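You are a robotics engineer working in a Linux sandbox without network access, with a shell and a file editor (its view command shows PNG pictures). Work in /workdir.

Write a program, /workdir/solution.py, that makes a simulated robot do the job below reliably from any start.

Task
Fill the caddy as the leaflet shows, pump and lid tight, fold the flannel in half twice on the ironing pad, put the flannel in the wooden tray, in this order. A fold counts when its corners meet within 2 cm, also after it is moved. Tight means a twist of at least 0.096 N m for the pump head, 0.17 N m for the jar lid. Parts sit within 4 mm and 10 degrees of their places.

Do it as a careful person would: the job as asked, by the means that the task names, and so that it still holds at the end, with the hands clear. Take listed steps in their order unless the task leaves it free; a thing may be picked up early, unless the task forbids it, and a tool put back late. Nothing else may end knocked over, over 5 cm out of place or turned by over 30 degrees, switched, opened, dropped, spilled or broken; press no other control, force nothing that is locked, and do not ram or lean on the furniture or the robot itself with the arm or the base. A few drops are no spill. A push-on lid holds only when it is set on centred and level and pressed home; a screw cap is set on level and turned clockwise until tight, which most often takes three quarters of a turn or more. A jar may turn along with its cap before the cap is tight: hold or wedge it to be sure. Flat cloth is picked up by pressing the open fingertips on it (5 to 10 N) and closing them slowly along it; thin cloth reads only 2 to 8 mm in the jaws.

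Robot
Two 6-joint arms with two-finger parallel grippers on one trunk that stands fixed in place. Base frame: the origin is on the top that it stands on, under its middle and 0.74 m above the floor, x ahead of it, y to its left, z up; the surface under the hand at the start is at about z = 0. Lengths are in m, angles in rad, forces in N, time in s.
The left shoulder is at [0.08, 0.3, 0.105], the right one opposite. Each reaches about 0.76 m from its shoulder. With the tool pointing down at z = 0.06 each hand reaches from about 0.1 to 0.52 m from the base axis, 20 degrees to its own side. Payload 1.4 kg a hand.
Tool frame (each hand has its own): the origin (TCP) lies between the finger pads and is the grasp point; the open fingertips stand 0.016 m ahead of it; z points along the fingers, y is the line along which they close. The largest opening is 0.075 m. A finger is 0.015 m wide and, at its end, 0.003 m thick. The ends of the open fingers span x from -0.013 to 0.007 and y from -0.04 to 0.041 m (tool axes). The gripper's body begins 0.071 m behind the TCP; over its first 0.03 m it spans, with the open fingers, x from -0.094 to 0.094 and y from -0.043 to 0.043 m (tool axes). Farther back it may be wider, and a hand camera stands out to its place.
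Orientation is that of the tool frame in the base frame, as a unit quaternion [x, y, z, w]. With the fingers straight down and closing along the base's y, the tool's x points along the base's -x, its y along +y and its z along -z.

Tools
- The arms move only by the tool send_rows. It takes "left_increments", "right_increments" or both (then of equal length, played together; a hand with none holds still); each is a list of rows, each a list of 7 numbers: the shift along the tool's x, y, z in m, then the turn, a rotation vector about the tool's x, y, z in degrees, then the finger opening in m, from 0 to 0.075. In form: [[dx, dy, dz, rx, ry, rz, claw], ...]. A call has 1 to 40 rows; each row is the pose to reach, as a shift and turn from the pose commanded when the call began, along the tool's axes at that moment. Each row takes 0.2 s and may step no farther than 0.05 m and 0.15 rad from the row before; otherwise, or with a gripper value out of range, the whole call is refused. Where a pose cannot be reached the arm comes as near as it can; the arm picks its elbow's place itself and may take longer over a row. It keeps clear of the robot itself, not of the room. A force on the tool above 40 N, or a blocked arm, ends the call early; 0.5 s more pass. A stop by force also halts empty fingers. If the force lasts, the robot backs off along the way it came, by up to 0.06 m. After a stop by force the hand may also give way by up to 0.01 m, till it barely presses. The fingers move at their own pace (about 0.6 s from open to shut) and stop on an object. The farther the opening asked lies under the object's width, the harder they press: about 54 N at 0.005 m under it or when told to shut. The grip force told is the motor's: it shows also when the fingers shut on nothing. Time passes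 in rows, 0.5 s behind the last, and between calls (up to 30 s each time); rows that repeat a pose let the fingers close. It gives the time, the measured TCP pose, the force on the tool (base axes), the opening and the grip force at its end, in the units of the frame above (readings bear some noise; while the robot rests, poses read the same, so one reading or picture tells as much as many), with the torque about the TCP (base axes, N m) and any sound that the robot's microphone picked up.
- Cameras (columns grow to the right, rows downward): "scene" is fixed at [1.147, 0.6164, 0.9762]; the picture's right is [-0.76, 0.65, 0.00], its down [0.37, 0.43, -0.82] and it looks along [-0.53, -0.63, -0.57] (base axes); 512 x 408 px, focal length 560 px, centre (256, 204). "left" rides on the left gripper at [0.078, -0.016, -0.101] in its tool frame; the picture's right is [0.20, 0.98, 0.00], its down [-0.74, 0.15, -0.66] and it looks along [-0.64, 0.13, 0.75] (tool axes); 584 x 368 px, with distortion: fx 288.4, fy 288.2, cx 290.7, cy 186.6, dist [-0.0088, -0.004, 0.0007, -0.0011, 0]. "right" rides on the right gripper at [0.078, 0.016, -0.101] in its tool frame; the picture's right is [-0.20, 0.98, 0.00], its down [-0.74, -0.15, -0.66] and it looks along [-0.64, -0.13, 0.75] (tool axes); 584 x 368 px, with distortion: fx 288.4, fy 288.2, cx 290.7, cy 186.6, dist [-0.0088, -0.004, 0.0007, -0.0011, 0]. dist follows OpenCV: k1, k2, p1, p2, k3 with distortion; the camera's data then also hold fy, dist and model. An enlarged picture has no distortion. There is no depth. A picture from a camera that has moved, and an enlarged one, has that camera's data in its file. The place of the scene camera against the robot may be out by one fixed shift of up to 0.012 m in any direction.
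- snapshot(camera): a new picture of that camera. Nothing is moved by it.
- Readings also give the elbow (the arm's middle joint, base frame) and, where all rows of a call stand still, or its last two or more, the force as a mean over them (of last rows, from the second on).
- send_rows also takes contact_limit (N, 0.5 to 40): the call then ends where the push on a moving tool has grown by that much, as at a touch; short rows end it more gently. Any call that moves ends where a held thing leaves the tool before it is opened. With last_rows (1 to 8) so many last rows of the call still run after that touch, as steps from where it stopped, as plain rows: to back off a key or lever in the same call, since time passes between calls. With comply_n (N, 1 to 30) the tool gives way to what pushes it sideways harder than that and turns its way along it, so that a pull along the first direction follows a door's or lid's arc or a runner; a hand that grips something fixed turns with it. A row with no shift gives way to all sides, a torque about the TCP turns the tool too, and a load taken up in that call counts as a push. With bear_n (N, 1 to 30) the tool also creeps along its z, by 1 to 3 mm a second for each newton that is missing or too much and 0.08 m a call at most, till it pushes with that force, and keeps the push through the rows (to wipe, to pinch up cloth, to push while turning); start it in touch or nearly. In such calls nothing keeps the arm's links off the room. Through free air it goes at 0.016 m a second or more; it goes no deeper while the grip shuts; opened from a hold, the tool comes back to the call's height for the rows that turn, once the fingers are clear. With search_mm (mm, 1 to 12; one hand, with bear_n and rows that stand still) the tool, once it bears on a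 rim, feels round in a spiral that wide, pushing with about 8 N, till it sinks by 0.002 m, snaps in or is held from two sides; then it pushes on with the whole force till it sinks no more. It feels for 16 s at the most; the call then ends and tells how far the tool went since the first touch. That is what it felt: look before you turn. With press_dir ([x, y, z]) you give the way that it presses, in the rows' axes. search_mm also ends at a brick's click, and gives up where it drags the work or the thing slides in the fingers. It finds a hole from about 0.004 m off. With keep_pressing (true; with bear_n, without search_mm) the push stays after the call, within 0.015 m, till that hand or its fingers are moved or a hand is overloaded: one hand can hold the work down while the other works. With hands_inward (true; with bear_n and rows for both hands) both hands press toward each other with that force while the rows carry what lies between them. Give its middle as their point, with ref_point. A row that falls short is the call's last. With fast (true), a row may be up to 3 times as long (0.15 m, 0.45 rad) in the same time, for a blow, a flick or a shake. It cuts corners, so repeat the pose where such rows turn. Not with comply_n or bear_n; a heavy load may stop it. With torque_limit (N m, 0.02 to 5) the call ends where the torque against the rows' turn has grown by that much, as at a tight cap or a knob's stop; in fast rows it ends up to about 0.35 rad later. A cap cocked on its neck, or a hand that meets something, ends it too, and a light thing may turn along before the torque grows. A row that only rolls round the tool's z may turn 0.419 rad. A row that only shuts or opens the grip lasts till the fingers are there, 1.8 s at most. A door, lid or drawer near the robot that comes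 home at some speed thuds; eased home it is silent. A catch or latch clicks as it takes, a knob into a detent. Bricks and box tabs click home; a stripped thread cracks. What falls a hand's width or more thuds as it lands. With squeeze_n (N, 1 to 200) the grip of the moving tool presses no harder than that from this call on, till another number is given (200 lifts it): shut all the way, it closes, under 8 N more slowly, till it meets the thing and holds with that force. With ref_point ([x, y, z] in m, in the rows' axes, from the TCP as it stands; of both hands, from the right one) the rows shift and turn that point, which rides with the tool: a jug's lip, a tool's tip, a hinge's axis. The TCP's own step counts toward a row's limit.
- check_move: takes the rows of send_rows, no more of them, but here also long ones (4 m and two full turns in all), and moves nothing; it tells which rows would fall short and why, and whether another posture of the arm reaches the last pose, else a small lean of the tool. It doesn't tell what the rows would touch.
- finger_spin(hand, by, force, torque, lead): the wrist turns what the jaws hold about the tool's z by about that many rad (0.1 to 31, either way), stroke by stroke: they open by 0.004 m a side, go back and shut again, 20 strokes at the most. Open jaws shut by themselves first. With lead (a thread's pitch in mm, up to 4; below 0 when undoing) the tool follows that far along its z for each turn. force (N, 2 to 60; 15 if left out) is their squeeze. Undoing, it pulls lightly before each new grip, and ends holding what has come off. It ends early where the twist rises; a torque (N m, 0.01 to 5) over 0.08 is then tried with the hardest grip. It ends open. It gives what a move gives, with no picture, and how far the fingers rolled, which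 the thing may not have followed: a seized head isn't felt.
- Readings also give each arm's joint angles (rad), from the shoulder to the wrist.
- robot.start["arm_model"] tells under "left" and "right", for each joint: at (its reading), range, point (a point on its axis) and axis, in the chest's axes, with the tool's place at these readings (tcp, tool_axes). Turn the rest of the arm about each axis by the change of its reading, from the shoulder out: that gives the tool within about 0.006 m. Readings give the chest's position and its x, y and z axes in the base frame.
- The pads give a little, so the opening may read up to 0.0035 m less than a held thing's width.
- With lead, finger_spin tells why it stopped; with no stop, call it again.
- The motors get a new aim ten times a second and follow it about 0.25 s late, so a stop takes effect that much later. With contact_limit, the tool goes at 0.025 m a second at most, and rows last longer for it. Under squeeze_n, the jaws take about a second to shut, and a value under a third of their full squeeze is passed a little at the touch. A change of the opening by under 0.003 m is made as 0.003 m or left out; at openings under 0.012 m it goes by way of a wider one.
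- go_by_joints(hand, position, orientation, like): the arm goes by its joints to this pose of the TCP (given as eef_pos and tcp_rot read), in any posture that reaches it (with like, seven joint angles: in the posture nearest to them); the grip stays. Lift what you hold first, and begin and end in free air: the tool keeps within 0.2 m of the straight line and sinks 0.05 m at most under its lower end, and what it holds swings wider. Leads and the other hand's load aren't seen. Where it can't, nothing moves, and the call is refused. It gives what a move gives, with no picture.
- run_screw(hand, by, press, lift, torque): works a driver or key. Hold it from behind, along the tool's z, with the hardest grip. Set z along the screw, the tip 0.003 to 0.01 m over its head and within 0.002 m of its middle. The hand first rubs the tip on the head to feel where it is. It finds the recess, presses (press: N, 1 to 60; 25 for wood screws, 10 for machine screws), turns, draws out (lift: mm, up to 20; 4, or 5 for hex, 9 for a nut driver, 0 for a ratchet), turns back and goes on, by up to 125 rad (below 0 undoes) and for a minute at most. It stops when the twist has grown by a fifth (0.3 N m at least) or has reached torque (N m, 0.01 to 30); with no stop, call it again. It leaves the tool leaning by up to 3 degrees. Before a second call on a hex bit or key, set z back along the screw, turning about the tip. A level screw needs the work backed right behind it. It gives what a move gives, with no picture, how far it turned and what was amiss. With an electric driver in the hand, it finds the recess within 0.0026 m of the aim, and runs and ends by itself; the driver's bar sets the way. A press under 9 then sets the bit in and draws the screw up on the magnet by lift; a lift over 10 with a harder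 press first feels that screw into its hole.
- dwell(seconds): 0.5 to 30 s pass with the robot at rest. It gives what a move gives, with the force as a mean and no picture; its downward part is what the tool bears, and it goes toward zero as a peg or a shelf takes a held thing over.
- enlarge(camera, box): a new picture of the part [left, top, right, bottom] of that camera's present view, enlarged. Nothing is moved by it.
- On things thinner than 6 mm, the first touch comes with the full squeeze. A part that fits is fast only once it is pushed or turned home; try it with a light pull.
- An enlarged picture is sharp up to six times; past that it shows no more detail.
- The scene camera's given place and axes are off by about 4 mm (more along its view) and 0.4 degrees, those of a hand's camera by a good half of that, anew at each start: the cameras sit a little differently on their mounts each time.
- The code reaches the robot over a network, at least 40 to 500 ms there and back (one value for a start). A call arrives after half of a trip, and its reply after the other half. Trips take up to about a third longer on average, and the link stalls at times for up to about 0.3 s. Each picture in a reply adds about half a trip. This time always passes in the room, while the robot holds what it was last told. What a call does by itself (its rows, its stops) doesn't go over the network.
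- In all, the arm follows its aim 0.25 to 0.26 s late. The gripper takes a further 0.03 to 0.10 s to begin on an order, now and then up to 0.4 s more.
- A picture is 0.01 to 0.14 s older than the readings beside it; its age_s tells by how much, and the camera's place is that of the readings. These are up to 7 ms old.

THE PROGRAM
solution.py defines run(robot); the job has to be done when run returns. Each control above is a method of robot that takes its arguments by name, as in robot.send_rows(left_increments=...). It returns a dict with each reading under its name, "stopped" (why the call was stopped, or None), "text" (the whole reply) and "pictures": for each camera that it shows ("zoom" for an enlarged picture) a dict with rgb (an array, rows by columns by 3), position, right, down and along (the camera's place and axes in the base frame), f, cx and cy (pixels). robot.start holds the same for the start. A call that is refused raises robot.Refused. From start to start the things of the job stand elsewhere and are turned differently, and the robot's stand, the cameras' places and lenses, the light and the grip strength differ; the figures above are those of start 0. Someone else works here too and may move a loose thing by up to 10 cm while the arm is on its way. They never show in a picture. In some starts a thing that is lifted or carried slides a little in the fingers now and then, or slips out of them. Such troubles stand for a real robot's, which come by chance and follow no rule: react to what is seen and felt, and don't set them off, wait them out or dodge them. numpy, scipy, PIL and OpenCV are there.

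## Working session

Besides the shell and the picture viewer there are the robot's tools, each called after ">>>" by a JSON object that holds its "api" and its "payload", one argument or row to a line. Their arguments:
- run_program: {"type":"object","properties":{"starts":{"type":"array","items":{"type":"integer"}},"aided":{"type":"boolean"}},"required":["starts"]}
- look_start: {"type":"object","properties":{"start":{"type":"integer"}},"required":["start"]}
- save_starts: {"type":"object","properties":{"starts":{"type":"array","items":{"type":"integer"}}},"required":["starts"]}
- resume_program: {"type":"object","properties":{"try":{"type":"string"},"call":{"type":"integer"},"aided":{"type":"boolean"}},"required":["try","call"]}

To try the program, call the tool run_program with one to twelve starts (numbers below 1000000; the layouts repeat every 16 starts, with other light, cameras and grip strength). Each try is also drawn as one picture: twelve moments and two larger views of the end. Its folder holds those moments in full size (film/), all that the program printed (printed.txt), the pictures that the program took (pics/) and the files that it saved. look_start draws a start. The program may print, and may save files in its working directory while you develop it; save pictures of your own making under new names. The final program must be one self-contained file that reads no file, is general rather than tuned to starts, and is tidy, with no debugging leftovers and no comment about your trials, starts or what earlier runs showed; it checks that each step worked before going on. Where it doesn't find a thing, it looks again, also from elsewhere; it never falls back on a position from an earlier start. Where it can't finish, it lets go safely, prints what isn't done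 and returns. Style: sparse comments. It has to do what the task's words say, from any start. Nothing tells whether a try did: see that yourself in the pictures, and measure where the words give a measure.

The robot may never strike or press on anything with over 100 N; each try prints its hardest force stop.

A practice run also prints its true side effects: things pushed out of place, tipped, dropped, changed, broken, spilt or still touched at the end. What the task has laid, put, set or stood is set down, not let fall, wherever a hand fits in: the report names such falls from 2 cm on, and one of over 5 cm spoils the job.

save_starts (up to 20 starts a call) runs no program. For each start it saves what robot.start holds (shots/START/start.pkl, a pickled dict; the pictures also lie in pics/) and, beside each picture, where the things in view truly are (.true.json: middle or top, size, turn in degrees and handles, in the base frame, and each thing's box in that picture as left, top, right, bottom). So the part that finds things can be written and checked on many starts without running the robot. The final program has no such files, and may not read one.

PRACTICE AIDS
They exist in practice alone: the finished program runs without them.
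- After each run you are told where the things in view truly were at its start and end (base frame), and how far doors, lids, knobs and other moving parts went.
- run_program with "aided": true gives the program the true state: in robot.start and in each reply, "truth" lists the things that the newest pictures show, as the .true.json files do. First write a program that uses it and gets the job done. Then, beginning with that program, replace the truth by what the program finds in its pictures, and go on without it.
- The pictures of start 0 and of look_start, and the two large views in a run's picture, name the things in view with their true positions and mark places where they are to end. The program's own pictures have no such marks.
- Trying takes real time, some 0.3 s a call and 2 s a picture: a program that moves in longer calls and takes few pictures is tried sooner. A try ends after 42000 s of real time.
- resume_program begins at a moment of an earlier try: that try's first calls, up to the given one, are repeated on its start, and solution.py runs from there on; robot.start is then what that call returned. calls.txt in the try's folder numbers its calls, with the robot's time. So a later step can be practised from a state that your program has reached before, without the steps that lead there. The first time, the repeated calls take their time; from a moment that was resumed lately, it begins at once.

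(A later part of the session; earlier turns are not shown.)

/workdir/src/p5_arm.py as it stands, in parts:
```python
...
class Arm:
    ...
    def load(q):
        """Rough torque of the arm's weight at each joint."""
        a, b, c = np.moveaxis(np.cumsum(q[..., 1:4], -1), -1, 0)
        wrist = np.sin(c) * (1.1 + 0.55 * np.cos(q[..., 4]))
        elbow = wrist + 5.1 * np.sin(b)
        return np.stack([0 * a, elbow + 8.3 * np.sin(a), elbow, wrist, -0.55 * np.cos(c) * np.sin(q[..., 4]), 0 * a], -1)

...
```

```bash
cd /workdir; cat src/p2_shapes.py src/p3_view.py
```

```text
# ---------------------------------------------------------------- shapes (mm)
# An edge point is a place, a tangent and the radius by which the edge is rounded.

def line(a, b, radius=0, step=2.5):
    a, b = np.array(a, float), np.array(b, float)
    n = int(np.clip(norm(b - a) / step, 3, 50))
    t = (np.arange(n)[:, None] + 0.5) / n
    return np.c_[a + (b - a) * t, np.tile(unit(b - a), (n, 1)), np.full(n, radius)]


def loop(corners, radius=0):
    return np.vstack([line(corners[i - 1], corners[i], radius) for i in range(len(corners))])


def rect(x, y0, y1, z, radius=0):
    return loop([(-x, y0, z), (x, y0, z), (x, y1, z), (-x, y1, z)], radius)


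def square(half, z, cut, radius=0):
    sides = [line((half, cut - half, z), (half, half - cut, z), radius, 6)]
    for _ in range(3):
        sides.append(sides[-1][:, [1, 0, 2, 4, 3, 5, 6]] * [-1, 1, 1, -1, 1, 1, 1])
    return np.vstack(sides)


def ring(r, z, y=0, radius=0):
    a = np.linspace(0, 2 * np.pi, max(16, int(r * 2.5)), endpoint=False)
    c, s, one = np.cos(a), np.sin(a), np.ones_like(a)
    return np.c_[r * c, y + r * s, z * one, -s, c, 0 * one, radius * one]


def wall(r, z0, z1):
    return line((0, 0, z0), (0, 0, z1), r)


def posts(x, y, z0, z1, radius=0):
    return np.vstack([line((a, b, z0), (a, b, z1), radius) for a in (-x, x) for b in (-y, y)])


def cylinder(r, z0, z1, y=0, radius=0):
    def distance(P):
        a = np.hypot(P[..., 0], P[..., 1] - y) - r + radius
        b = abs(P[..., 2] - (z0 + z1) / 2) - (z1 - z0) / 2 + radius
        return np.hypot(np.maximum(a, 0), np.maximum(b, 0)) + np.minimum(np.maximum(a, b), 0) - radius
    return distance


def box(x, y0, y1, z0, z1, radius=0, ahead=0):
    middle = np.array([ahead, (y0 + y1) / 2, (z0 + z1) / 2])
    half = np.array([x, (y1 - y0) / 2, (z1 - z0) / 2]) - radius

    def distance(P):
        q = abs(P - middle) - half
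        return norm(np.maximum(q, 0), axis=-1) + np.minimum(q.max(-1), 0) - radius
    return distance


def convex(corners):
    faces = ConvexHull(corners).equations
    return lambda P: (P @ faces[:, :3].T + faces[:, 3]).max(-1)


class Shape:
    """A thing's solid, its edges, its colour and the turn after which it looks the same."""

    def __init__(self, edges, solids=(), holes=(), colour=(0, 0, 0), patches=None, period=0, rough=0.2):
        self.solids, self.holes, self.period, self.rough = solids, holes, period * DEG, rough * MM
        edges = np.vstack(edges)
        edges = np.vstack([edges, edges[edges[:, 6] > 0] * [1, 1, 1, 1, 1, 1, -1]])
        self.points, self.tangents, self.radii = edges[:, :3] * MM, edges[:, 3:6], edges[:, 6] * MM
        self.middle = (self.points.min(0) + self.points.max(0)) / 2
        self.size = (norm(self.points - self.middle, axis=1) + abs(self.radii)).max() + 2 * MM
        self.colour = np.log(np.array(colour) + 40.0)
        patches = self.middle + 0.6 * (self.points - self.middle) if patches is None else patches[:, :3] * MM
        self.patches = patches[np.linspace(0, len(patches) - 1, 18).astype(int)]
        self.facings = {}

    @cached_property
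    def skin(self):
        eyes = 9 * np.vstack([turn(Z, np.arange(6) * np.pi / 6)[:, 0, :3] + 0.01 * Z, Z + 0.01 * X])
        P = self.outline(eyes).reshape(-1, 3) / MM
        P = P[np.unique(np.round(P / 4), axis=0, return_index=True)[1]]
        P = skin(P[ConvexHull(P, qhull_options='QJ').vertices], 10)
        return P[np.unique(np.round(P / (6 * MM)), axis=0, return_index=True)[1]]

    def distance(self, P, hollow=True):
        d = np.min([solid(P / MM) for solid in self.solids], 0)
        for hole in self.holes if hollow else ():
            d = np.maximum(d, -hole(P / MM))
        return d * MM

    def outline(self, eye, index=slice(None)):
        """The edge points as seen from eye: rounded edges show where the sight line grazes them."""
        P, T, r = self.points[index], self.tangents[index], self.radii[index, None]
        sight = eye[..., None, :] - P
        sight = sight - T * (sight * T).sum(-1, keepdims=True)
        k = np.minimum(abs(r) / np.maximum(norm(sight, axis=-1, keepdims=True), 1e-6), 1)
        sight = unit(sight)
        return P + r * np.sqrt(1 - k * k) * np.cross(T, sight) + abs(r) * k * sight

    def hides(self, P, eye):
        hidden = np.zeros(len(P), bool)
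        if not self.solids:
            return hidden
        sight = unit(eye - P)
        along = ((self.middle - P) * sight).sum(1)
        chord = self.size ** 2 - ((self.middle - P) ** 2).sum(1) + along ** 2
        live = np.flatnonzero((chord > 0) & (along > -self.size))
        t = np.maximum(along[live] - np.sqrt(chord[live]), 0.5 * MM)
        end = along[live] + np.sqrt(chord[live])
        while len(live):
            d = self.distance(P[live] + sight[live] * t[:, None]) + 0.3 * MM
            hidden[live[d < 0]] = True
            t = t + np.maximum(d, 0.8 * MM)
            on = (d >= 0) & (t < end)
            live, t, end = live[on], t[on], end[on]
        return hidden

    def facing(self, eyes):
        """For each eye, roughly which edge points the thing itself doesn't hide."""
        sight = unit(eyes - self.middle)
        bins = np.round(np.c_[np.arctan2(sight[:, 1], sight[:, 0]), np.arcsin(sight[:, 2])] / 0.3).astype(int)
        keys, which = np.unique(bins @ [1, 100], return_index=True, return_inverse=True)[1:]
        for a, e in bins[keys].tolist():
            if (a, e) not in self.facings:
                eye = self.middle + (turn(Z, 0.3 * a) @ turn(Y, -0.3 * e))[:3, 0]
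                self.facings[a, e] = ~self.hides(self.outline(eye), eye)
        return np.array([self.facings[a, e] for a, e in bins[keys].tolist()])[which]


WELLS = (-102, -36, 30)
SLATS = np.linspace(-34.5, 26.5, 6)
BOARD = [(94, -210, 2), (94, 210, 2), (-64, 210, 265), (-64, -210, 265)]
SHAPES = {
    'caddy': Shape(
        [rect(48, -138, 66, 18), rect(48, -138, 138, 0.3), line((-48, 66, 13), (-48, 138, 13)),
         line((48, 66, 13), (48, 138, 13)), line((-48, 138, 13), (48, 138, 13)), rect(40.5, 73, 130.5, 13),
         rect(40.5, 73, 130.5, 6)] + [ring(26.1, z, y) for y in WELLS for z in (18, 6)],
        [box(48, -138, 66, 0, 18), box(48, 0, 138, 0, 13)],
        [cylinder(26.1, 6, 30, y) for y in WELLS] + [box(40.5, 73, 130.5, 6, 30)],
        (207, 171, 106), rect(37, -130, 125, 14), 360),
    'bottle': Shape(
        [wall(25, 3, 69), ring(23, 2, radius=2), ring(9, 69, radius=16), wall(11.5, 86, 97),
         ring(11.5, 86), ring(11.5, 98), ring(8, 98)],
        [cylinder(25, 0, 50, radius=2), cylinder(25, 20, 85, radius=16), cylinder(11.5, 60, 98)],
        [cylinder(8, 10, 110)], (66, 110, 84)),
    'jar': Shape(
        [wall(25, 3, 31), ring(23, 2, radius=2), ring(25, 32), wall(23.3, 33, 41), ring(23.3, 42), ring(20.5, 42)],
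        [cylinder(25, 0, 32, radius=1), cylinder(23.3, 10, 42)], [cylinder(20.5, 40, 50)], (230, 225, 210)),
    'lid': Shape(
        [wall(26, 1, 13), ring(26, 0), ring(24.5, 12.5, radius=1.5), ring(25.2, 14)],
        [cylinder(26, 0, 14, radius=1)], [cylinder(23.6, -5, 11)], (58, 56, 55)),
    'holder': Shape(
        [wall(25, 3, 26), ring(23, 2, radius=2), ring(25, 27), ring(22.3, 33), ring(20, 33), ring(20, 26)],
        [cylinder(25, 0, 27, radius=1), cylinder(22.3, 10, 33)], [cylinder(20, 26, 50)], (178, 104, 74)),
    'tealight': Shape(
        [wall(19, 1, 13), ring(19, 0), ring(18.3, 13)], [cylinder(19, 0, 13)], [], (205, 79, 70), ring(11, 13)),
    'shade': Shape(
        [wall(25.5, 1, 54), ring(25.5, 0), ring(25.5, 55), ring(23.3, 55)],
        [cylinder(25.5, 0, 55)], [cylinder(23.3, -5, 60)], (145, 117, 78), np.vstack([ring(23, 12), ring(23, 40)])),
    'dish': Shape(
        [rect(27.5, -39.5, 39.5, 16), rect(27.5, -39.5, 39.5, 0), posts(27.5, 39.5, 1, 15),
         rect(23.5, -35.5, 35.5, 16), rect(23.5, -35.5, 35.5, 10.5)],
        [box(27.5, -39.5, 39.5, 0, 16)], [box(23.5, -35.5, 35.5, 10.5, 30)], (100, 98, 96), period=180),
    'rest': Shape(
        [rect(22.5, y, y + 8, 16) for y in SLATS] + [posts(22.5, 34.5, 1, 15)]
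        + [line((x, -34.5, 0), (x, 34.5, 0)) for x in (-22.5, 22.5)],
        [box(22.5, -34.5, 34.5, 0, 11)] + [box(22.5, y, y + 8, 5, 16) for y in SLATS], [], (105, 68, 48), period=180),
    'soap': Shape(
        [rect(15, -26.5, 26.5, 6, 6), rect(15, -26.5, 26.5, 15, 6), posts(15, 26.5, 6, 15, 6)],
        [box(21, -32.5, 32.5, 0, 21, 6)], [], (248, 235, 160), period=180),
    'block': Shape(
        [rect(26, -26, 26, 54), rect(26, -26, 26, 0), posts(26, 26, 1, 53)],
        [box(26, -26, 26, 0, 54)], [cylinder(4.5, 5, 60)], (140, 103, 61), rect(17, -17, 17, 25), 90),
    'pump': Shape(
        [wall(15.3, 1, 15), ring(15.3, 0), ring(14.6, 17), wall(3.8, 18, 30), wall(9, 30, 39), ring(9, 40),
         ring(9, 30), wall(2.5, -47, -1), line((10, 0, 35.5), (28, 0, 35.5), 3.2, 1)],
        [cylinder(15.3, 0, 17), cylinder(3.8, 0, 35), cylinder(2.5, -47, 0), cylinder(9, 30, 40),
         box(14.3, -3.2, 3.2, 32.3, 38.7, 2.9, 14.3)], [cylinder(12, -1, 12)], (115, 108, 102), wall(1, 3, 38), 360),
    'pad': Shape(
        [square(165, 0.3, 10), square(165, 7, 10), square(161, 19, 10, 3)],
        [box(165, -165, 165, 0, 7), box(164, -164, 164, 0, 22, 3)], [], (211, 201, 185), square(154, 22, 0), 90, 0.8),
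    'tray': Shape(
        [square(107, 0.3, 14), square(107, 29, 14), square(101.5, 29.5, 14)],
        [box(107, -107, 107, 0, 29.5)], [box(101.5, -101.5, 101.5, 5, 50)], (151, 102, 58), square(80, 8, 0), 90, 0.8),
    'leaflet': Shape(
        [loop(BOARD)], [convex(BOARD + [(-96, -210, 0), (-96, 210, 0)])], [], (223, 215, 204),
        loop([(90, -202, 9), (90, 202, 9), (-60, 202, 258), (-60, -202, 258)]), 360, 3),
}

# The hand, in its tool frame; a finger is given from its inner face outward.
FINGER_EDGES = Shape([line((4.4, 0.3, 16.2), (5.15, 2.7, 16), step=0.6),
                      line((5.15, 2.7, 16), (5.35, 7.5, -11.5)), line((5.35, 7.5, -11.5), (5.5, 23.6, -50.2)),
                      line((-6.2, 0.1, 15.2), (-24.75, 0.45, -5.5)), line((-24.75, 0.45, -5.5), (-50, 2.4, -33.3))])
FINGER = [
    [(5, 0, 16), (5, 3, 16), (-7, 0, 16), (-7, 3, 16), (6, 0, -11), (6, 7.5, -11), (-30, 0, -11), (-30, 7, -11)],
    [(6, 0, -11), (6, 7.5, -11), (-30, 0, -11), (-30, 7, -11), (6, 0, -50), (6, 24, -50), (-68, 2, -51),
     (-68, 22, -51)],
    [(x, y, z) for x, inner in ((7, 0), (-70, 2), (-94, 8)) for y in (inner, 25) for z in (-53, -80)]]
PALM = [(x, y, z) for x in (7, -94) for y in (-43, 43) for z in (-70, -101)]


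def drum(a, b, r):
    a, b = np.array(a, float), np.array(b, float)
    u = unit(np.cross(b - a, X if abs(unit(b - a)[0]) < 0.9 else Y))
    angles = np.arange(8)[:, None] * np.pi / 4
    rim = 1.04 * r * (np.cos(angles) * u + np.sin(angles) * np.cross(unit(b - a), u))
    return np.vstack([a + rim, b + rim])


def hand_pieces(side):
    lens = [(x, 16 * side + y, z) for x, z in ((68, -111), (86, -92), (104, -111), (86, -131)) for y in (-15, 15)]
    return [PALM, lens, drum((-44, 0, -90), (-44, 0, -200), 32), drum((-20, 8 * side, -120), (80, 16 * side, -120), 13)]


# The links, each with the joint whose frame it rides on.
LINKS = [(0, drum((0, 0, -105), (0, 0, 40), 50)), (1, drum((0, 0, 0), (0, 0, 290), 42)),
         (2, drum((30, 0, -10), (-80, 0, 20), 45)), (2, drum((-58, 0, 15), (3, 0, 285), 40)),
         (3, drum((0, 0, 0), (-70, 0, 74), 35)), (3, drum((-100, 0, 74), (0, 0, 74), 33))]


def skin(corners, step):
    """Points spread over the surface of a convex piece."""
    corners = np.array(corners, float)
    points = []
    for face in corners[ConvexHull(corners).simplices]:
        n = int(np.ceil(2 * norm(face - np.roll(face, 1, 0), axis=1).max() / step))
        points += [np.array([i, j, n - i - j]) @ face / n for i in range(n + 1) for j in range(n + 1 - i)]
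    points = np.array(points)
    first = np.unique(np.round(points / step), axis=0, return_index=True)[1]
    return np.vstack([corners, points[first]]) * MM


# ---------------------------------------------------------------- pictures

def lens_pose(picture):
    axes = np.c_[picture['right'], picture['down'], picture['along']]
    return frame(Rotation.from_matrix(axes), picture['position'])


class View:
    """One picture; its pose T is set by the map."""

    def __init__(self, picture, camera):
        self.camera, self.rgb, self.T = camera, picture['rgb'], lens_pose(picture)
        self.f = np.array([picture['f'], picture.get('fy', picture['f'])])
        self.centre = np.array([picture['cx'], picture['cy']]) - 0.5
        self.dist = np.array(picture.get('dist', np.zeros(5)), float)
        self.image = cv2.GaussianBlur(np.log(self.rgb.astype(np.float32) + 40), (0, 0), 0.7)
        self.size = np.array(self.rgb.shape[1::-1])
        self.mask = np.zeros(self.rgb.shape[:2], bool)
        self.ridges = {}

    def pixels(self, P):
        """Pixels of points in the camera's own frame."""
        x = P[..., :2] / np.maximum(P[..., 2:], 1e-3)
        if self.dist.any():
            k1, k2, p1, p2 = self.dist[:4]
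            u, v = x[..., :1], x[..., 1:]
            r = np.minimum(u * u + v * v, 3)
            skew = np.concatenate([2 * p1 * u * v + p2 * (r + 2 * u * u), p1 * (r + 2 * v * v) + 2 * p2 * u * v], -1)
            x = x * (1 + k1 * r + k2 * r * r) + skew * (r < 3)
        return x * self.f + self.centre

    def project(self, P):
        return self.pixels(carry(inv(self.T), P))

    def shows(self, uv, masked=True):
        inside = ((uv > 3) & (uv < self.size - 4)).all(-1)
        return inside & ~self.look_up(self.mask, uv) if masked else inside

    def look_up(self, layer, uv):
        u, v = np.moveaxis(np.clip(np.round(uv), 0, self.size - 1).astype(int), -1, 0)
        return layer[v, u]

    def cover(self, pieces, margin):
        """The pixels that convex pieces, grown by a margin, take up."""
        covered = np.zeros(self.mask.shape, np.uint8)
        for corners in pieces:
            P = carry(inv(self.T), corners)
            if P[:, 2].min() > 0.02:
                hull = cv2.convexHull(np.round(self.pixels(P)).astype(np.int32))
                cv2.fillConvexPoly(covered, hull, 1)
                cv2.polylines(covered, [hull], True, 1, max(1, int(3 + 2 * margin * self.f[0] / P[:, 2].max())))
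        return covered > 0

    def find_edges(self, uv, normal, span):
        """Offset along each normal to the likeliest edge within span pixels, and its strength."""
        offsets = np.arange(-2 * span - 2, 2 * span + 3) / 2
        across = uv[:, None] + normal[:, None] * offsets[:, None]
        along = normal[:, None, ::-1] * [1.2, -1.2]
        profile = sum(cv2.remap(self.image, (across + k * along).astype(np.float32), None, cv2.INTER_LINEAR,
                                borderMode=cv2.BORDER_REPLICATE) for k in (-1, 0, 1)) / 3
        slope = norm(profile[:, 2:] - profile[:, :-2], axis=-1)
        left, middle, right, offsets = slope[:, :-2], slope[:, 1:-1], slope[:, 2:], offsets[2:-2]
        merit = (middle >= left) * (middle > right) * np.sqrt(middle) * np.exp(-(offsets / span) ** 2)
        best = np.arange(len(uv)), merit.argmax(1)
        a, b, c = left[best], middle[best], right[best]
        offset = offsets[best[1]] + np.clip(0.25 * (a - c) / np.minimum(a - 2 * b + c, -1e-6), -0.5, 0.5)
        return offset, (merit[best] > 0) * np.clip((b - 0.015) / 0.06, 0, 1)

    def ridge(self, blur):
        """Per pixel and direction: how much there is an edge near it that runs that way."""
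        if blur not in self.ridges:
            gx, gy = (cv2.Sobel(self.image, -1, *order) / 8 for order in ((1, 0), (0, 1)))
            slopes = np.stack([norm(gy * np.cos(a) - gx * np.sin(a), axis=2) for a in np.arange(8) * np.pi / 8], -1)
            sharp = np.clip(slopes - np.roll(slopes, 4, -1), 0, None).astype(np.float32)
            sharp = cv2.dilate(sharp / (sharp + 0.03), np.ones((2 * blur - 1,) * 2, np.uint8))
            self.ridges[blur] = cv2.GaussianBlur(sharp, (0, 0), 0.8 * blur)
        return self.ridges[blur]

    def likeness(self, colour, uv):
        gap = self.look_up(self.image, uv) - colour
        light = gap.mean(-1, keepdims=True)
        return np.exp(-0.5 * ((light[..., 0] / 0.35) ** 2 + (norm(gap - light, axis=-1) / 0.13) ** 2))

    def average(self, values, uv, weights):
        shown = weights * self.shows(uv)
        return (values * shown).sum(-1) / (0.6 * shown.sum(-1) + 0.4 * weights.sum(-1) + 1e-9)

    def colour_evidence(self, shape, T):
        """Whether the shape's colour shows at each of the poses T (in the camera's frame), and not all round it."""
        uv = self.pixels(carry(T, shape.patches))
        angles = np.arange(10) * np.pi / 5
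        halo = self.pixels(carry(T, shape.middle[None]) + 1.1 * shape.size * np.c_[np.cos(angles), np.sin(angles), 0 * angles])
        inside = self.average(2 * self.likeness(shape.colour, uv) - 0.6, uv, np.ones(uv.shape[:-1]))
        return inside - 0.7 * (self.shows(halo) * self.likeness(shape.colour, halo)).mean(-1)

    def edge_evidence(self, shape, T, blur, index):
        eyes = place_of(inv(T))
        P, facing = shape.outline(eyes, index), shape.facing(eyes)[:, index]
        uv = self.pixels(carry(T, P))
        run = self.pixels(carry(T, P + shape.tangents[index] * MM)) - uv
        way = np.round(np.arctan2(run[..., 1], run[..., 0]) * 8 / np.pi).astype(int) % 8
        edge = np.take_along_axis(self.look_up(self.ridge(blur), uv), way[..., None], -1)[..., 0]
        return self.average(2 * edge - 0.6, uv, facing)


def anneal(rate, guesses, step, blurs=(4, 4, 3, 3, 2, 2, 1, 1, 1)):
    """Random search for the best guess, on ever sharper edges and in ever smaller steps."""
    for i, blur in enumerate(blurs):
        best = guesses[np.argsort(-rate(guesses, blur))[:int(8 + 90 * 0.55 ** i)]]
        guesses = np.vstack([best, step(best[np.arange(300) % len(best)], 0.7 ** i)])
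    merit = rate(guesses, blurs[-1])
    return guesses[merit.argmax()], merit.max()
```

```bash
cd /workdir; cat src/p4_map.py src/p6_eyes.py
```

```text
# ---------------------------------------------------------------- the map

ON_TABLE = spread((15, 15, 0.03), (0.02, 0.02, 6))
POST_RADIUS = 0.06
FAR = 0.03


class Map:
    """Poses of things and cameras and the errors of the arms, with one covariance for all."""

    def __init__(self):
        self.value, self.slot, self.parent, self.arms = {}, {}, {}, {}
        self.cov = np.zeros((0, 0))
        self.things = []

    def set(self, name, value, cov, parent=None):
        if name not in self.slot:
            self.slot[name] = slice(len(self.cov), len(self.cov) + 6)
            self.cov = np.pad(self.cov, (0, 6))
        at = self.slot[name]
        self.cov[at, :] = self.cov[:, at] = 0
        self.cov[at, at] = cov
        self.value[name], self.parent[name] = value, parent
        if name in SHAPES and name not in self.things:
            self.things.append(name)

    def put(self, name, T, cov, parent=None):
        self.set(name, inv(self[parent]) @ T if parent else T, cov, parent)

    def loosen(self, name, cov):
        self.cov[self.slot[name], self.slot[name]] += cov

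    def state(self):
        return dict(self.value), self.cov.copy()

    def restore(self, state):
        self.value, self.cov = dict(state[0]), state[1].copy()

    def locate(self, name):
        """The pose in the room, and how it moves with the unknowns."""
        if name is None:
            return np.eye(4), np.zeros((6, len(self.cov)))
        if name in self.arms:
            return self.arms[name].locate()
        T, J = self.locate(self.parent[name])
        T = T @ self.value[name]
        J[:, self.slot[name]] += adjoint(T)
        return T, J

    def __getitem__(self, name):
        return self.locate(name)[0]

    def doubt(self, name):
        """Covariance of a pose in its own axes."""
        T, J = self.locate(name)
        J = adjoint(inv(T)) @ J
        return J @ self.cov @ J.T

    def distance(self, P, allow):
        """How far the points are from the table, the robot's post and the things, up to FAR, plus their allowances."""
        flat = P.reshape(-1, 3)
        d = np.minimum(np.minimum(flat[:, 2], np.hypot(flat[:, 0], flat[:, 1]) - POST_RADIUS), FAR)
        layers = {}
        for name in self.things:
            if allow.get(name, 0) < 1 and self.parent[name] not in self.arms:
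                T, shape = self[name], SHAPES[name]
                corners = carry(T, shape.points)
                low, high = corners.min(0) - FAR - abs(shape.radii).max(), corners.max(0) + FAR + abs(shape.radii).max()
                layer = int(high[2] / 0.05) + 1
                if layer not in layers:
                    index = np.flatnonzero(flat[:, 2] < 0.05 * layer)
                    layers[layer] = index, flat[index, 0], flat[index, 1]
                index, x, y = layers[layer]
                near = index[(x > low[0]) & (x < high[0]) & (y > low[1]) & (y < high[1])]
                d[near] = np.minimum(d[near], shape.distance(carry(inv(T), flat[near]), name == 'tray') + allow.get(name, 0))
        return d.reshape(P.shape[:-1])

    def aim(self, view):
        view.T = self[view.camera]
        view.mask[:] = False
        for arm in self.arms.values():
            if view.camera == arm.lens:
                view.mask |= view.cover(arm.pieces(own=True), 1.5 * MM + 2 * self.cov[self.slot[arm.lens]][2].max() ** 0.5)
            else:
                view.mask |= view.cover(arm.pieces(), 2 * MM + 0.8 * np.trace(self.doubt(arm.name)[:3, :3]) ** 0.5)

    def in_sight(self, view):
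        """Per thing, the edge points that nothing hides."""
        poses = {name: self[name] for name in self.things}
        eye, seen = place_of(view.T), {}
        for name, T in poses.items():
            P = carry(T, SHAPES[name].outline(place_of(inv(T) @ view.T)))
            index = np.flatnonzero(view.shows(view.project(P)))
            for other, To in poses.items():
                if len(index):
                    back = inv(To)
                    index = index[~SHAPES[other].hides(carry(back, P[index]), carry(back, eye[None])[0])]
            if len(index) >= 6:
                seen[name] = index
        return seen

    def models(self, view):
        for name, index in view.seen.items():
            yield (name, SHAPES[name], index) + self.locate(name)
        for arm in self.arms.values():
            if view.camera == arm.lens and not arm.gripping and arm.width > 0.045:
                J = arm.locate()[1]
                for T in arm.fingers(self[arm.name], arm.width):
                    yield 'fingers', FINGER_EDGES, slice(None), T, J

    def fit(self, views, delta=None):
        """Iterated Kalman update on the edges in the views; notes in each how well the things match."""
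        prior, information = dict(self.value), inv(self.cov)
        delta = np.zeros(len(self.cov)) if delta is None else delta
        for step, width in enumerate((1, 1, 0.7, 0.5, 0.3, 0.15, 0, 0, None)):
            for name, value in prior.items():
                change = delta[self.slot[name]]
                self.value[name] = value + change if value.ndim == 1 else value @ small(change)
            if width is None:
                break
            H, b = information.copy(), -information @ delta
            for view in views:
                if step in (0, 4):
                    self.aim(view)
                    view.seen = self.in_sight(view)
                view.T, lens = self.locate(view.camera)
                view.match = {}
                for name, shape, index, T, J in self.models(view):
                    P = carry(T, shape.outline(place_of(inv(T) @ view.T), index))
                    probes = np.stack([0 * P + X, 0 * P + Y, 0 * P + Z, shape.tangents[index] @ T[:3, :3].T])
                    uv = view.project(P)
                    slopes = (view.project(P + 1e-5 * probes) - uv) / 1e-5
                    normal = unit(slopes[3])[:, ::-1] * [-1, 1]
                    G = (slopes[:3] * normal).sum(-1).T
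                    A, J = np.c_[G, np.cross(P, G)], J - lens
                    unsure = np.sqrt(((A @ (J @ self.cov @ J.T)) * A).sum(1).mean())
                    span = int(2.5 + width * min(2 + 2.5 * unsure, 7))
                    offset, strength = view.find_edges(uv, normal, span)
                    noise = np.hypot(0.6, shape.rough * norm(G, axis=1))
                    weight = strength / (1 + (2.5 * offset / (noise * span)) ** 2) ** 1.5 / (2 * noise) ** 2
                    H += J.T @ ((A.T * weight) @ A) @ J
                    b += J.T @ (A.T @ (weight * offset))
                    view.match[name] = (abs(offset) < 1.5 * noise) * np.minimum(2 * strength, 1)
            delta = delta + np.linalg.solve(H, b)
        self.cov = inv(H)
        self.cov = (self.cov + self.cov.T) / 2
        for view in views:
            view.T = self[view.camera]

    def align(self, view):
        """A first guess for fit, when the camera's pose is too uncertain for it."""
        self.aim(view)
        T, J = self.locate(view.camera)
        J = adjoint(inv(T)) @ J
        cov = J @ self.cov @ J.T + spread(0.5, 0.1)
        sure = inv(cov)
        seen = {name: index[::max(2, len(index) // 60)] for name, index in self.in_sight(view).items()
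                if self.parent[name] not in self.arms and name != 'leaflet'}
        if not seen:
            return None
        P = np.vstack([carry(inv(T) @ self[name], SHAPES[name].points[index]) for name, index in seen.items()])
        flow = ((view.pixels(carry(small(1e-5 * np.eye(6)), P)) - view.pixels(P)) / 1e-5).reshape(6, -1)

        def rate(twists, blur):
            back, merit = inv(T @ small(twists)), -0.004 * (twists @ sure * twists).sum(1)
            for name, index in seen.items():
                at = back @ self[name]
                merit += len(index) / len(P) * (view.edge_evidence(SHAPES[name], at, blur, index)
                                                + 0.1 * blur * view.colour_evidence(SHAPES[name], at))
            return merit

        def step(twists, scale):
            stride = inv(4 * sure + flow @ flow.T / len(P) / (4 * scale) ** 2)
            return twists + RANDOM.multivariate_normal(np.zeros(6), stride, len(twists))

        guesses = RANDOM.multivariate_normal(np.zeros(6), 1.5 * cov, 2500)
        return self.cov @ J.T @ sure @ anneal(rate, guesses, step, (6, 5, 4, 3, 3, 2, 2, 1))[0]

    def overlap(self, name, T):
        """Whether the thing, at each of the poses, would be inside another one."""
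        P, inside = carry(T, SHAPES[name].patches[::2]), np.zeros(len(T), bool)
        for other in self.things:
            To, shape = self[other], SHAPES[other]
            if name not in (other, self.parent[other]):
                near = norm(place_of(T) - place_of(To), axis=1) < 1.5 * (shape.size + SHAPES[name].size)
                inside[near] |= (shape.distance(carry(inv(To), P[near]), False) < -MM).any(-1)
        return inside

    def search(self, name, views, guesses, scatter, index=None):
        """The pose near the guesses at which the views show the thing best, and its merit."""
        shape = SHAPES[name]
        index = slice(None, None, max(1, len(shape.points) // 100)) if index is None else index
        scatter = np.array(scatter) * ([1] * 5 + [shape.period > 0])

        for view in views:
            self.aim(view)
            view.mask |= view.cover([carry(self[other], SHAPES[other].outline(place_of(inv(self[other]) @ view.T)))
                                     for other in self.things if SHAPES[other].size < 0.1
                                     and other not in (name, self.parent.get(name)) and self.parent[other] != name], -MM)

        def colour(T, cap):
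            return sum(np.minimum(view.colour_evidence(shape, inv(view.T) @ T), cap) for view in views)

        def rate(T, blur):
            edges = sum(view.edge_evidence(shape, inv(view.T) @ T, blur, index) for view in views)
            return edges + colour(T, 0.12 * blur + 0.1) - 2 * (T[:, 2, 3] < MM) * self.overlap(name, T)

        def step(T, scale):
            twists = RANDOM.normal(size=(len(T), 6)) * scatter * scale * RANDOM.uniform(0.2, 1, (len(T), 1))
            twists[::7, 5] += (shape.period > 0) * (scale > 0.3) * RANDOM.integers(4, size=len(T[::7])) * np.pi / 2
            return T @ small(twists)

        guesses = guesses[np.argsort(-colour(guesses, 1))[:3000]]
        return anneal(rate, guesses[np.argsort(self.overlap(name, guesses), kind='stable')[:900]], step)

    def search_table(self, name, views, about, reach, swing=np.pi):
        """The same for a thing that stands on the table, within reach of a pose."""
        shape = SHAPES[name]
        twists = RANDOM.uniform(-1, 1, (15000, 6)) * [reach, reach, 0, 0, 0, swing * (shape.period > 0)]
        step = 5 * MM + 0.1 * shape.size
        about = shift(place_of(about) * [1, 1, 0]) @ turn(Z, yaw_of(about))
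        return self.search(name, views, about @ small(twists), (step, step, 0, 0, 0, step / shape.size))


# ---------------------------------------------------------------- looking

Part = namedtuple('Part', 'base seat depth grip widths squeeze')
PARTS = {  # in the leaflet's order; mm: its seat on the base, how deep it sinks in, fingertips over its foot, widths
    'bottle': Part('caddy', (0, WELLS[0], 6), 12, 40, [50], 40),
    'pump': Part('bottle', (0, 0, 87), 58, 4, [30.6], 35),
    'jar': Part('caddy', (0, WELLS[1], 6), 12, 16, [50], 40),
    'lid': Part('jar', (0, 0, 32), 10, 3.5, [52], 40),
    'holder': Part('caddy', (0, WELLS[2], 6), 12, 15.5, [50], 35),
    'dish': Part('caddy', (0, 101.7, 6), 7, 8.5, [55], 35),
    'rest': Part('dish', (0, 0, 10.5), 5.5, 7.5, [45], 25),
    'tealight': Part('holder', (0, 0, 26), 7, 8, [38], 12),
    'soap': Part('rest', (0, 0, 16), 0, 4, [42, 65], 15),
    'shade': Part('holder', (0, 0, 27), 14, 26, [51], 20)}
LOOSE = ['bottle', 'lid', 'dish', 'rest', 'holder', 'tealight', 'jar', 'soap', 'block', 'shade']
NOZZLE = np.flatnonzero(np.isclose(abs(SHAPES['pump'].radii), 3.2 * MM))
SURE = 0.55


def seat_of(name):
    """The part's place in its base's frame."""
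    return shift(np.array(PARTS[name].seat) * MM) @ turn(Z, 90 * DEG * (name == 'dish'))


class Eyes:
    """Takes pictures and keeps the map up to date with them."""

    def __init__(self, robot, world):
        self.robot, self.world, self.leaflet_seen = robot, world, False
        self.whole = View(robot.start['pictures']['scene'], 'scene')
        world.set('scene', self.whole.T, spread(8, 0.4))

    def zoom(self, points):
        self.whole.T = self.world['scene']
        uv = self.whole.project(np.array(points))
        half = max((np.ptp(uv, axis=0) / self.whole.size).max(), 1 / 6) * self.whole.size / 2
        half = np.minimum(half, self.whole.size / 2)
        middle = np.clip((uv.min(0) + uv.max(0)) / 2, half, self.whole.size - half)
        reply = self.robot.enlarge(camera='scene', box=np.r_[middle - half, middle + half].tolist())
        return View(reply['pictures']['zoom'], 'scene')

    def around(self, T, reach, height=0.06):
        return self.zoom(place_of(T) + [[x, y, z] for x in (-reach, reach) for y in (-reach, reach) for z in (0, height)])

    def scene(self):
        return View(self.robot.snapshot(camera='scene')['pictures']['scene'], 'scene')

    def bench(self):
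        """The caddy and the parts in front of it."""
        middle = place_of(self.world['caddy']) * [1, 1, 0]
        points = [place_of(self.world[name]) for name in LOOSE if name in self.world.things]
        if len(points) < len(LOOSE):
            points += [middle + (0.29, y, 0) for y in (-0.15, 0.15)]
        points += [middle + (0, y, 0) for y in (-0.1, 0.1)]
        return self.zoom([p + corner for p in points for corner in ((0.05, 0.05, 0), (0.05, -0.05, 0), (-0.05, 0.05, 0.06),
                                                                    (-0.05, -0.05, 0.06))])

    def hand(self, arm):
        picture = self.robot.snapshot(camera=arm.name)['pictures'][arm.name]
        arm.read(lens_pose(picture) @ inv(arm.mount))
        return View(picture, arm.lens)

    @staticmethod
    def agreement(views, names):
        """The share of the visible edge points of these things that lie on edges, and how much of them is visible."""
        matches = [view.match[name] for view in views for name in names if name in view.match]
        count = sum(map(len, matches))
        return sum(m.sum() for m in matches) / max(count, 1), count / sum(len(SHAPES[name].points) for name in names)

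    def fit(self, views):
        """Fits the map to the views; where a hand's camera isn't where it was expected, finds it first."""
        world, state = self.world, self.world.state()
        world.fit(views)
        for arm in world.arms.values():
            for view in views:
                fixed = [name for name in world.things if name not in (arm.held, 'leaflet')]
                if view.camera == arm.lens and self.agreement([view], fixed)[0] < 0.55:
                    first, merit = world.state(), self.agreement([view], fixed)[0]
                    world.restore(state)
                    world.loosen(arm.name + ' play', spread(2, 0.7))
                    world.fit(views, world.align(view))
                    if self.agreement([view], fixed)[0] < merit + 0.05:
                        world.restore(state)
                        world.fit(views)

    def look(self, views):
        """Updates the map; returns the things that are no longer where they were."""
        world = self.world
        for name in world.things:
            world.loosen(name, spread(0.7, 1) if world.parent[name] in world.arms else spread((0.1, 0.1, 0), (0, 0, 0.05)))
        state = world.state()
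        self.fit(views)
        moved = {}
        for name in world.things:
            share, seen = self.agreement(views, [name])
            if name != 'leaflet' and seen > 0.12 and share < 0.42:
                here = world.search(name, views, world[name][None], np.zeros(6))[1]
                T, merit = self.relocate(name, views)
                if merit > max(here + 0.12 * len(views), 0.4 * len(views)):
                    moved[name] = T
        if moved:
            world.restore(state)
            for name, T in moved.items():
                parent = world.parent[name]
                world.put(name, T, spread(2, 3) if parent else spread((3, 3, 0.03), (0.02, 0.02, 4)), parent)
            self.fit(views)
        return [name for name in moved if world.parent[name] is None]

    def relocate(self, name, views):
        world = self.world
        if world.parent[name] is None:
            return world.search_table(name, views, world[name], 0.12)
        scatter = np.r_[[3 * MM] * 3, [7 * DEG] * 2, 7 * DEG * (SHAPES[name].period > 0)]
        return world.search(name, views, world[name] @ small(RANDOM.normal(size=(900, 6)) * scatter), scatter / 2)

    def find(self, name, views, about, reach, swing=np.pi, sure=SURE):
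        T, merit = self.world.search_table(name, views, about, reach, swing)
        if merit > sure:
            self.world.set(name, T, ON_TABLE)
        return merit > sure

    def find_caddy(self):
        world, whole = self.world, self.whole
        T, merit = world.search_table('caddy', [whole], shift([0.25, -0.3, 0]), 0.65)
        close = self.around(T, 0.16, 0.02)
        guesses = T @ turn(Z, np.pi * (np.arange(200) % 2)) @ small(RANDOM.normal(size=(200, 6)) * [3, 3, 0, 0, 0, 10] * MM)
        T, merit = world.search('caddy', [close], guesses, (4 * MM, 4 * MM, 0, 0, 0, 0.02))
        if merit > 0.4:
            world.set('caddy', T, ON_TABLE)
            world.fit([whole, close])
        return merit > 0.4

    def find_furniture(self, view):
        world = self.world
        for name in ('pad', 'tray'):
            if name not in world.things:
                self.find(name, [view], shift([0.25, -0.1, 0]), 0.5)
        if not self.leaflet_seen:
            behind = world['caddy'] @ shift(-0.17 * X)
            self.leaflet_seen = self.find('leaflet', [view], behind @ shift(-0.03 * X), 0.16, 0.4)
            if not self.leaflet_seen:
                world.set('leaflet', behind, ON_TABLE)

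    def find_parts(self, views):
        world = self.world
        for name in LOOSE:
            if name not in world.things:
                self.find(name, views, shift(0.1 * X) @ world['caddy'], 0.35, sure=SURE * len(views) ** 0.5)
        if 'block' in world.things and 'pump' not in world.things:
            world.set('pump', shift(54 * MM * Z) @ turn(Z, -yaw_of(world['block'])), spread(0.7, (0.3, 0.3, 6)), 'block')

    def find_nozzle(self, views):
        world = self.world
        T, merit = world.search('pump', views, world['pump'] @ turn(Z, np.arange(0, 2 * np.pi, 0.02)), (0, 0, 0, 0, 0, 0.1), NOZZLE)
        parent = world.parent['pump']
        world.put('pump', T, spread(0.7, (0.5, 0.5, 5)), parent)
        return merit
```

```bash
cd /workdir; cat src/p7_job.py; python -c "
import json
for t in json.load(open('shots/1/pics/000_scene.true.json')) if False else []: pass
"; ls shots/1 shots/1/pics; python - <<'E'
import json,glob
f=glob.glob('/workdir/shots/1/pics/*scene*.true.json')[0]
d=json.load(open(f))
for t in (d if isinstance(d,list) else d.get('things',d)):
    if 'flannel' in str(t)[:80] or 'tray' in str(t)[:80] or 'pad' in str(t)[:80]: print(t)
E
```

```text
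# ---------------------------------------------------------------- the caddy

PITCHES = np.arange(0, 61, 7.5) * DEG
APPROACH = 45 * MM
GOOD_GAP = 8 * MM
CAPS = {'pump': 0.096, 'lid': 0.17}
Grip = namedtuple('Grip', 'merit tool way pitch side width')


def grip_on(height, yaw, pitch):
    """The tool, in a part's frame, with the fingertips at a height over its foot."""
    return shift(np.multiply.outer(height + 5 * np.cos(pitch) + 6 * np.sin(pitch), MM * Z)) @ aimed(yaw, pitch) @ shift(-TIP)


class Caddy:
    """Takes the parts to their places with one hand."""

    def __init__(self, world, eyes, arm):
        self.world, self.eyes, self.arm = world, eyes, arm

    def look(self, focus=None):
        close = self.eyes.bench() if focus is None else self.eyes.around(focus, 0.06)
        return self.eyes.look([self.eyes.hand(self.arm), close])

    def vantages(self):
        middle = place_of(self.world['caddy']) * [1, 1, 0]
        for x, y, z, yaw in ((0.08, 0.33, 0.18, -55), (0.06, 0.1, 0.19, -30), (0.15, 0.18, 0.19, -70), (0.05, 0, 0.18, -15)):
            poses = shift(middle + (x, y, z)) @ aimed(yaw * DEG, PITCHES)
            able = self.arm.clearance(poses, OPEN) > MARGIN
            if able.any():
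                yield poses[able.argmax()]

    def survey(self):
        world, eyes, arm = self.world, self.eyes, self.arm
        if not eyes.find_caddy():
            raise Trouble('the caddy is not in sight')
        views = [eyes.bench(), View(arm.reply['pictures'][arm.name], arm.lens)]
        world.fit(views, world.align(views[1]))
        eyes.find_parts(views[:1])
        eyes.find_furniture(eyes.whole)
        world.fit(views + [eyes.whole])
        for pose in self.vantages():
            arm.go(pose)
            views = [eyes.bench(), eyes.hand(arm)]
            eyes.look(views)
            whole = eyes.scene()
            eyes.find_furniture(whole)
            eyes.find_parts(views[:1])
            eyes.find_parts(views)
            eyes.look(views + [whole])
            if all(name in world.things for name in LOOSE):
                eyes.find_nozzle([eyes.around(world['pump'], 0.02, 0.05), views[1]])
                return
        raise Trouble('not found: ' + ', '.join(name for name in LOOSE if name not in world.things))

    def best_grip(self, name, poses, pitch, side, spare, lift):
        """Over a part's poses and the turns that make no difference, the grip that has most room."""
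        part, period = PARTS[name], SHAPES[name].period % (2 * np.pi)
        yaws = np.arange(0, 2 * np.pi - 0.01, period or 7.5 * DEG) + (1 - side) * np.pi / 2
        tools = (poses.reshape(-1, 1, 4, 4) @ grip_on(part.grip, yaws, pitch)).reshape(-1, 4, 4)
        if name == 'pump' and self.world.parent[name] == 'block':
            tools = tools[nozzle_is_free(inv(poses) @ tools)]
        return self.best_of(name, tools, pitch, side, min(part.widths[side] * MM + 2 * spare, OPEN), lift)

    def best_of(self, name, tools, pitch, side, width, lift):
        allow = {name: 1, PARTS[name].base: 4 * MM}
        room = self.arm.joints(raised(tools[:, None], np.array([0, lift])))[1].min(1)
        able = np.flatnonzero(room > 0.05)
        if not len(able):
            return Grip(-1, None, None, pitch, side, width)
        near = self.arm.clearance(raised(tools[able], 4 * MM), width, allow)
        order = np.argsort(-np.minimum(near, GOOD_GAP) - 0.1 * near - 6 * MM * np.minimum(room[able], 0.4))[:6]
        near, tools, room = near[order], tools[able[order]], room[able[order]]
        ways = unit(Z - np.array([0, 0.7, 9])[:, None] * tools[:, None, :3, 2])
        steps = shift(ways[:, :, None] * APPROACH * np.array([[0.4], [0.7], [1]]))
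        gaps = np.minimum(self.arm.clearance(steps @ tools[:, None, None], width, allow).min(-1), near[:, None])
        merit = np.minimum(gaps, GOOD_GAP) + 0.1 * gaps + (6 * np.minimum(room, 0.4)[:, None] - 3 * pitch - [0, 0.2, 0.4]) * MM
        i, j = np.unravel_index(merit.argmax(), merit.shape)
        return Grip(merit[i, j], tools[i], ways[i, j], pitch, side, width)

    def taking(self, name, poses, pitch, side):
        return self.best_grip(name, poses, pitch, side, 6 * MM, (55 if name == 'pump' else 15) * MM)

    def leaving(self, name, poses, pitch, side):
        return self.best_grip(name, poses, pitch, side, 3.5 * MM, (PARTS[name].depth + 10) * MM)

    def seat(self, name):
        T = self.world[PARTS[name].base] @ seat_of(name)
        return upright(T)

    def plan(self, name):
        """The grip to take a part with, and the spot to set it down on first if no grip gets it home."""
        kinds = [(pitch, side) for side in range(len(PARTS[name].widths)) for pitch in PITCHES]
        takes = [self.taking(name, upright(self.world[name]), *kind) for kind in kinds]
        leaves = [self.leaving(name, self.seat(name), *kind) for kind in kinds]
        take, leave = max(zip(takes, leaves), key=lambda pair: sum(np.sort([grip.merit for grip in pair]) * (1, 0.2)))
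        direct = min(take.merit, leave.merit)
        if direct < 4 * MM:
            for skew in (0, 10 * DEG, 18 * DEG):
                if skew and SHAPES[name].period == np.pi:
                    turned = upright(self.world[name]) @ turn(Z, np.array([-skew, skew]))
                    takes += [self.best_grip(name, turned, *kind, 9 * MM, 15 * MM) for kind in kinds]
                first = max(takes, key=lambda grip: grip.merit)
                if first.merit > 6 * MM:
                    break
            merit, spot = self.spot(name, first, [grip for grip in leaves if grip.merit > max(direct + MM, 0)])
            if min(merit, first.merit) > max(direct + MM, 0):
                return first, spot
        if direct < 0:
            raise Trouble('there is no room to handle the ' + name)
        return take, None

    def spot(self, name, first, seconds):
        """A free spot among the parts where one grip can be changed for another."""
        spots = shift(RANDOM.uniform((0.08, -0.17, 0), (0.26, 0.17, 0), (2500, 3))) @ upright(self.world['caddy'])
        spots = spots @ turn(Z, RANDOM.uniform(0, np.pi, len(spots)))
        footprint = SHAPES[name].skin[::4] * [1, 1, 0] + 15 * MM * Z
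        spots = spots[self.world.distance(carry(spots, footprint), {name: 1}).min(1) > 9 * MM]
        best = -1, None
        for second in seconds:
            yaws = np.pi * np.arange(2) + (1 - second.side) * np.pi / 2
            tools = raised(spots[:, None] @ grip_on(PARTS[name].grip, yaws, second.pitch), APPROACH)
            for T in spots[self.arm.joints(tools)[1].max(1) > 0.05][:30]:
                merit = second.merit + 3 * MM
                for grip in (second, first):
                    merit = min(merit, self.taking(name, T, grip.pitch, grip.side).merit) if merit > best[0] else merit
                best = (merit, T) if merit > best[0] else best
        return best

    def grasp(self, name, grip):
        """Closes the fingers on the part, unless it turns out to stand elsewhere."""
        world, arm, part = self.world, self.arm, PARTS[name]
        tool = inv(upright(world[name])) @ grip.tool
        arm.claw = grip.width
        arm.go(shift(APPROACH * grip.way) @ grip.tool)
        if self.look():
            return False
        arm.glide(shift(14 * MM * grip.way) @ upright(world[name]) @ tool)
        if self.look(world[name]):
            arm.glide(shift(APPROACH * grip.way) @ arm.pose)
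            return False
        goal = upright(world[name]) @ tool
        arm.glide(raised(goal, -1.5 * MM), 5 * MM)
        arm.settle(goal, within=MM, tries=3)
        arm.jaws(0, part.squeeze)
        if not part.widths[grip.side] * MM - 5 * MM < arm.width < grip.width - 7 * MM:
            arm.jaws(grip.width)
            arm.glide(shift(APPROACH * grip.way) @ arm.pose)
            self.look()
            return False
        held = inv(arm.pose) @ world[name]
        skew = wrap(np.arctan2(held[1, 1], held[1, 0]), np.pi / 2) * (SHAPES[name].period == np.pi)
        held = held @ turn(Z, 0.7 * skew)
        held[1, 3] -= carry(held, part.grip * MM * Z[None])[0, 1]
        world.set(name, held, spread(1, (1, 1, 1 + abs(skew) / DEG / 2)), arm.name)
        arm.held = name
        return True

    def pick(self, name, grip):
        if not self.grasp(name, grip):
            return False
        if not self.arm.glide(raised(self.arm.pose, (58 if name == 'pump' else 20) * MM), 15 * MM):
            raise Trouble('the %s did not come up' % name)
        return True

    def bring(self, name, target, grip, depth):
        """Carries the part over its target and lowers it until it rests; returns how high that is over the target."""
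        world, arm = self.world, self.arm
        spin = yaw_of(inv(target()) @ grip.tool @ world.value[name])
        spin -= wrap(spin, np.pi) * (SHAPES[name].period == np.pi)

        def goal(height):
            return raised(target() @ turn(Z, spin), height) @ inv(world.value[name])

        def foot():
            return carry(world.value[name], SHAPES[name].points[:, 2].min() * Z[None])[0]

        arm.go(goal(depth + 16 * MM))
        if self.look():
            arm.go(goal(depth + 16 * MM))
            self.look()
        for _ in range(3):
            arm.glide(goal(depth + 4 * MM), 6 * MM)
            for _ in range(3):
                self.look(target())
                miss = norm(carry(goal(0), foot()[None])[0, :2] - carry(arm.pose, foot()[None])[0, :2])
                arm.settle(goal(depth + 3 * MM), foot())
                if miss < 1.2 * MM:
                    break
            arm.glide(goal(-1.5 * MM), 3 * MM, contact_limit=9)
            height = (inv(target()) @ world[name])[2, 3]
            if height < max(depth - 3 * MM, 3 * MM):
                break
        return height

    def release(self, name, grip, base):
        world, arm = self.world, self.arm
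        arm.jaws(grip.width)
        T, arm.held = upright(world[name]), None
        T[2, 3] = max(self.seat(name)[2, 3], T[2, 3] * (name in CAPS)) if base else 0
        world.put(name, T, spread((1.5, 1.5, 1.5), (2, 2, 2)) if base else spread((2, 2, 0.03), (0.02, 0.02, 3)), base)
        arm.glide(shift(APPROACH * grip.way) @ arm.pose, 15 * MM)
        self.look(T)

    def sweep(self, name, pitches, gripped=False):
        """The grip on a seated cap from which the hand can turn it farthest, and how far."""
        T, yaws = shift(place_of(self.seat(name))), np.arange(-180, 180, 5) * DEG
        width, best = (70 if name == 'pump' else 62) * MM, (0, None)
        for pitch in pitches:
            tools = T @ grip_on(PARTS[name].grip, yaws, pitch)
            gap = self.arm.clearance(tools, width, {name: 1, PARTS[name].base: 4 * MM})
            clear = (gap > 5 * MM) & (self.arm.joints(raised(tools, 4 * MM))[1] > 0.06)
            free = nozzle_is_free(inv(self.world[name]) @ tools) if name == 'pump' and not gripped else clear
            lift = (PARTS[name].depth + 10) * MM if gripped else 0
            for i in sorted(np.flatnonzero(clear & free), key=lambda i: -np.argmin(clear[i::-1])):
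                angle = 5 * DEG * (np.argmin(clear[i::-1]) - 1)
                grip = self.best_of(name, tools[i:i + 1], pitch, 0, width, lift) if angle > best[0] else None
                if grip and grip.merit > 4 * MM:
                    best = angle, grip
        return best

    def install(self, name):
        part = PARTS[name]
        for _ in range(8):
            take, spot = self.plan(name)
            if not self.pick(name, take):
                continue
            target = (lambda: self.seat(name)) if spot is None else (lambda: spot)
            leave = self.leaving(name, target(), take.pitch, take.side)
            self.bring(name, target, leave, part.depth * MM * (spot is None))
            self.release(name, leave, part.base if spot is None else None)
            if spot is None:
                return
        raise Trouble('the %s is not in its place' % name)


def nozzle_is_free(tools):
    """Whether fingers that hold the pump's collar, at these poses in its frame, keep off its nozzle."""
    P = carry(inv(tools), np.linspace(12, 28, 5)[:, None] * MM * X + 35.5 * MM * Z) / MM
    P[..., 1] = abs(P[..., 1]) - 15.3
    return np.min([convex(piece)(P) for piece in FINGER], axis=(0, 2)) > 6


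def run(robot):
    world = Map()
    eyes = Eyes(robot, world)
    right, left = Arm(robot, 'right', world), Arm(robot, 'left', world)
    caddy = Caddy(world, eyes, right)
    caddy.survey()
    for name in PARTS:
        if name not in ('pump', 'lid'):
            caddy.install(name)
shots/1:
pics
start.pkl

shots/1/pics:
000_left.json
000_left.png
000_left.true.json
000_right.json
000_right.png
000_right.true.json
000_scene.json
000_scene.png
000_scene.true.json
{'name': 'flannel', 'centre': [0.297, -0.3, 0.025], 'corners': [[0.462, -0.425, 0.026], [0.424, -0.146, 0.027], [0.142, -0.18, 0.025], [0.181, -0.459, 0.025]], 'top_z': 0.028, 'own_corners': [[0.462, -0.425, 0.026], [0.424, -0.146, 0.027], [0.142, -0.18, 0.025], [0.181, -0.459, 0.025]], 'lies_open': 1.0, 'box': [229, 142, 369, 255]}
{'name': 'ironing pad', 'top': [0.299, -0.301, 0.022], 'size': [0.326, 0.326], 'yaw': 95.0}
{'name': 'wooden tray', 'top': [0.23, 0.028, 0.005], 'size': [0.198, 0.198], 'yaw': 89.0}
```

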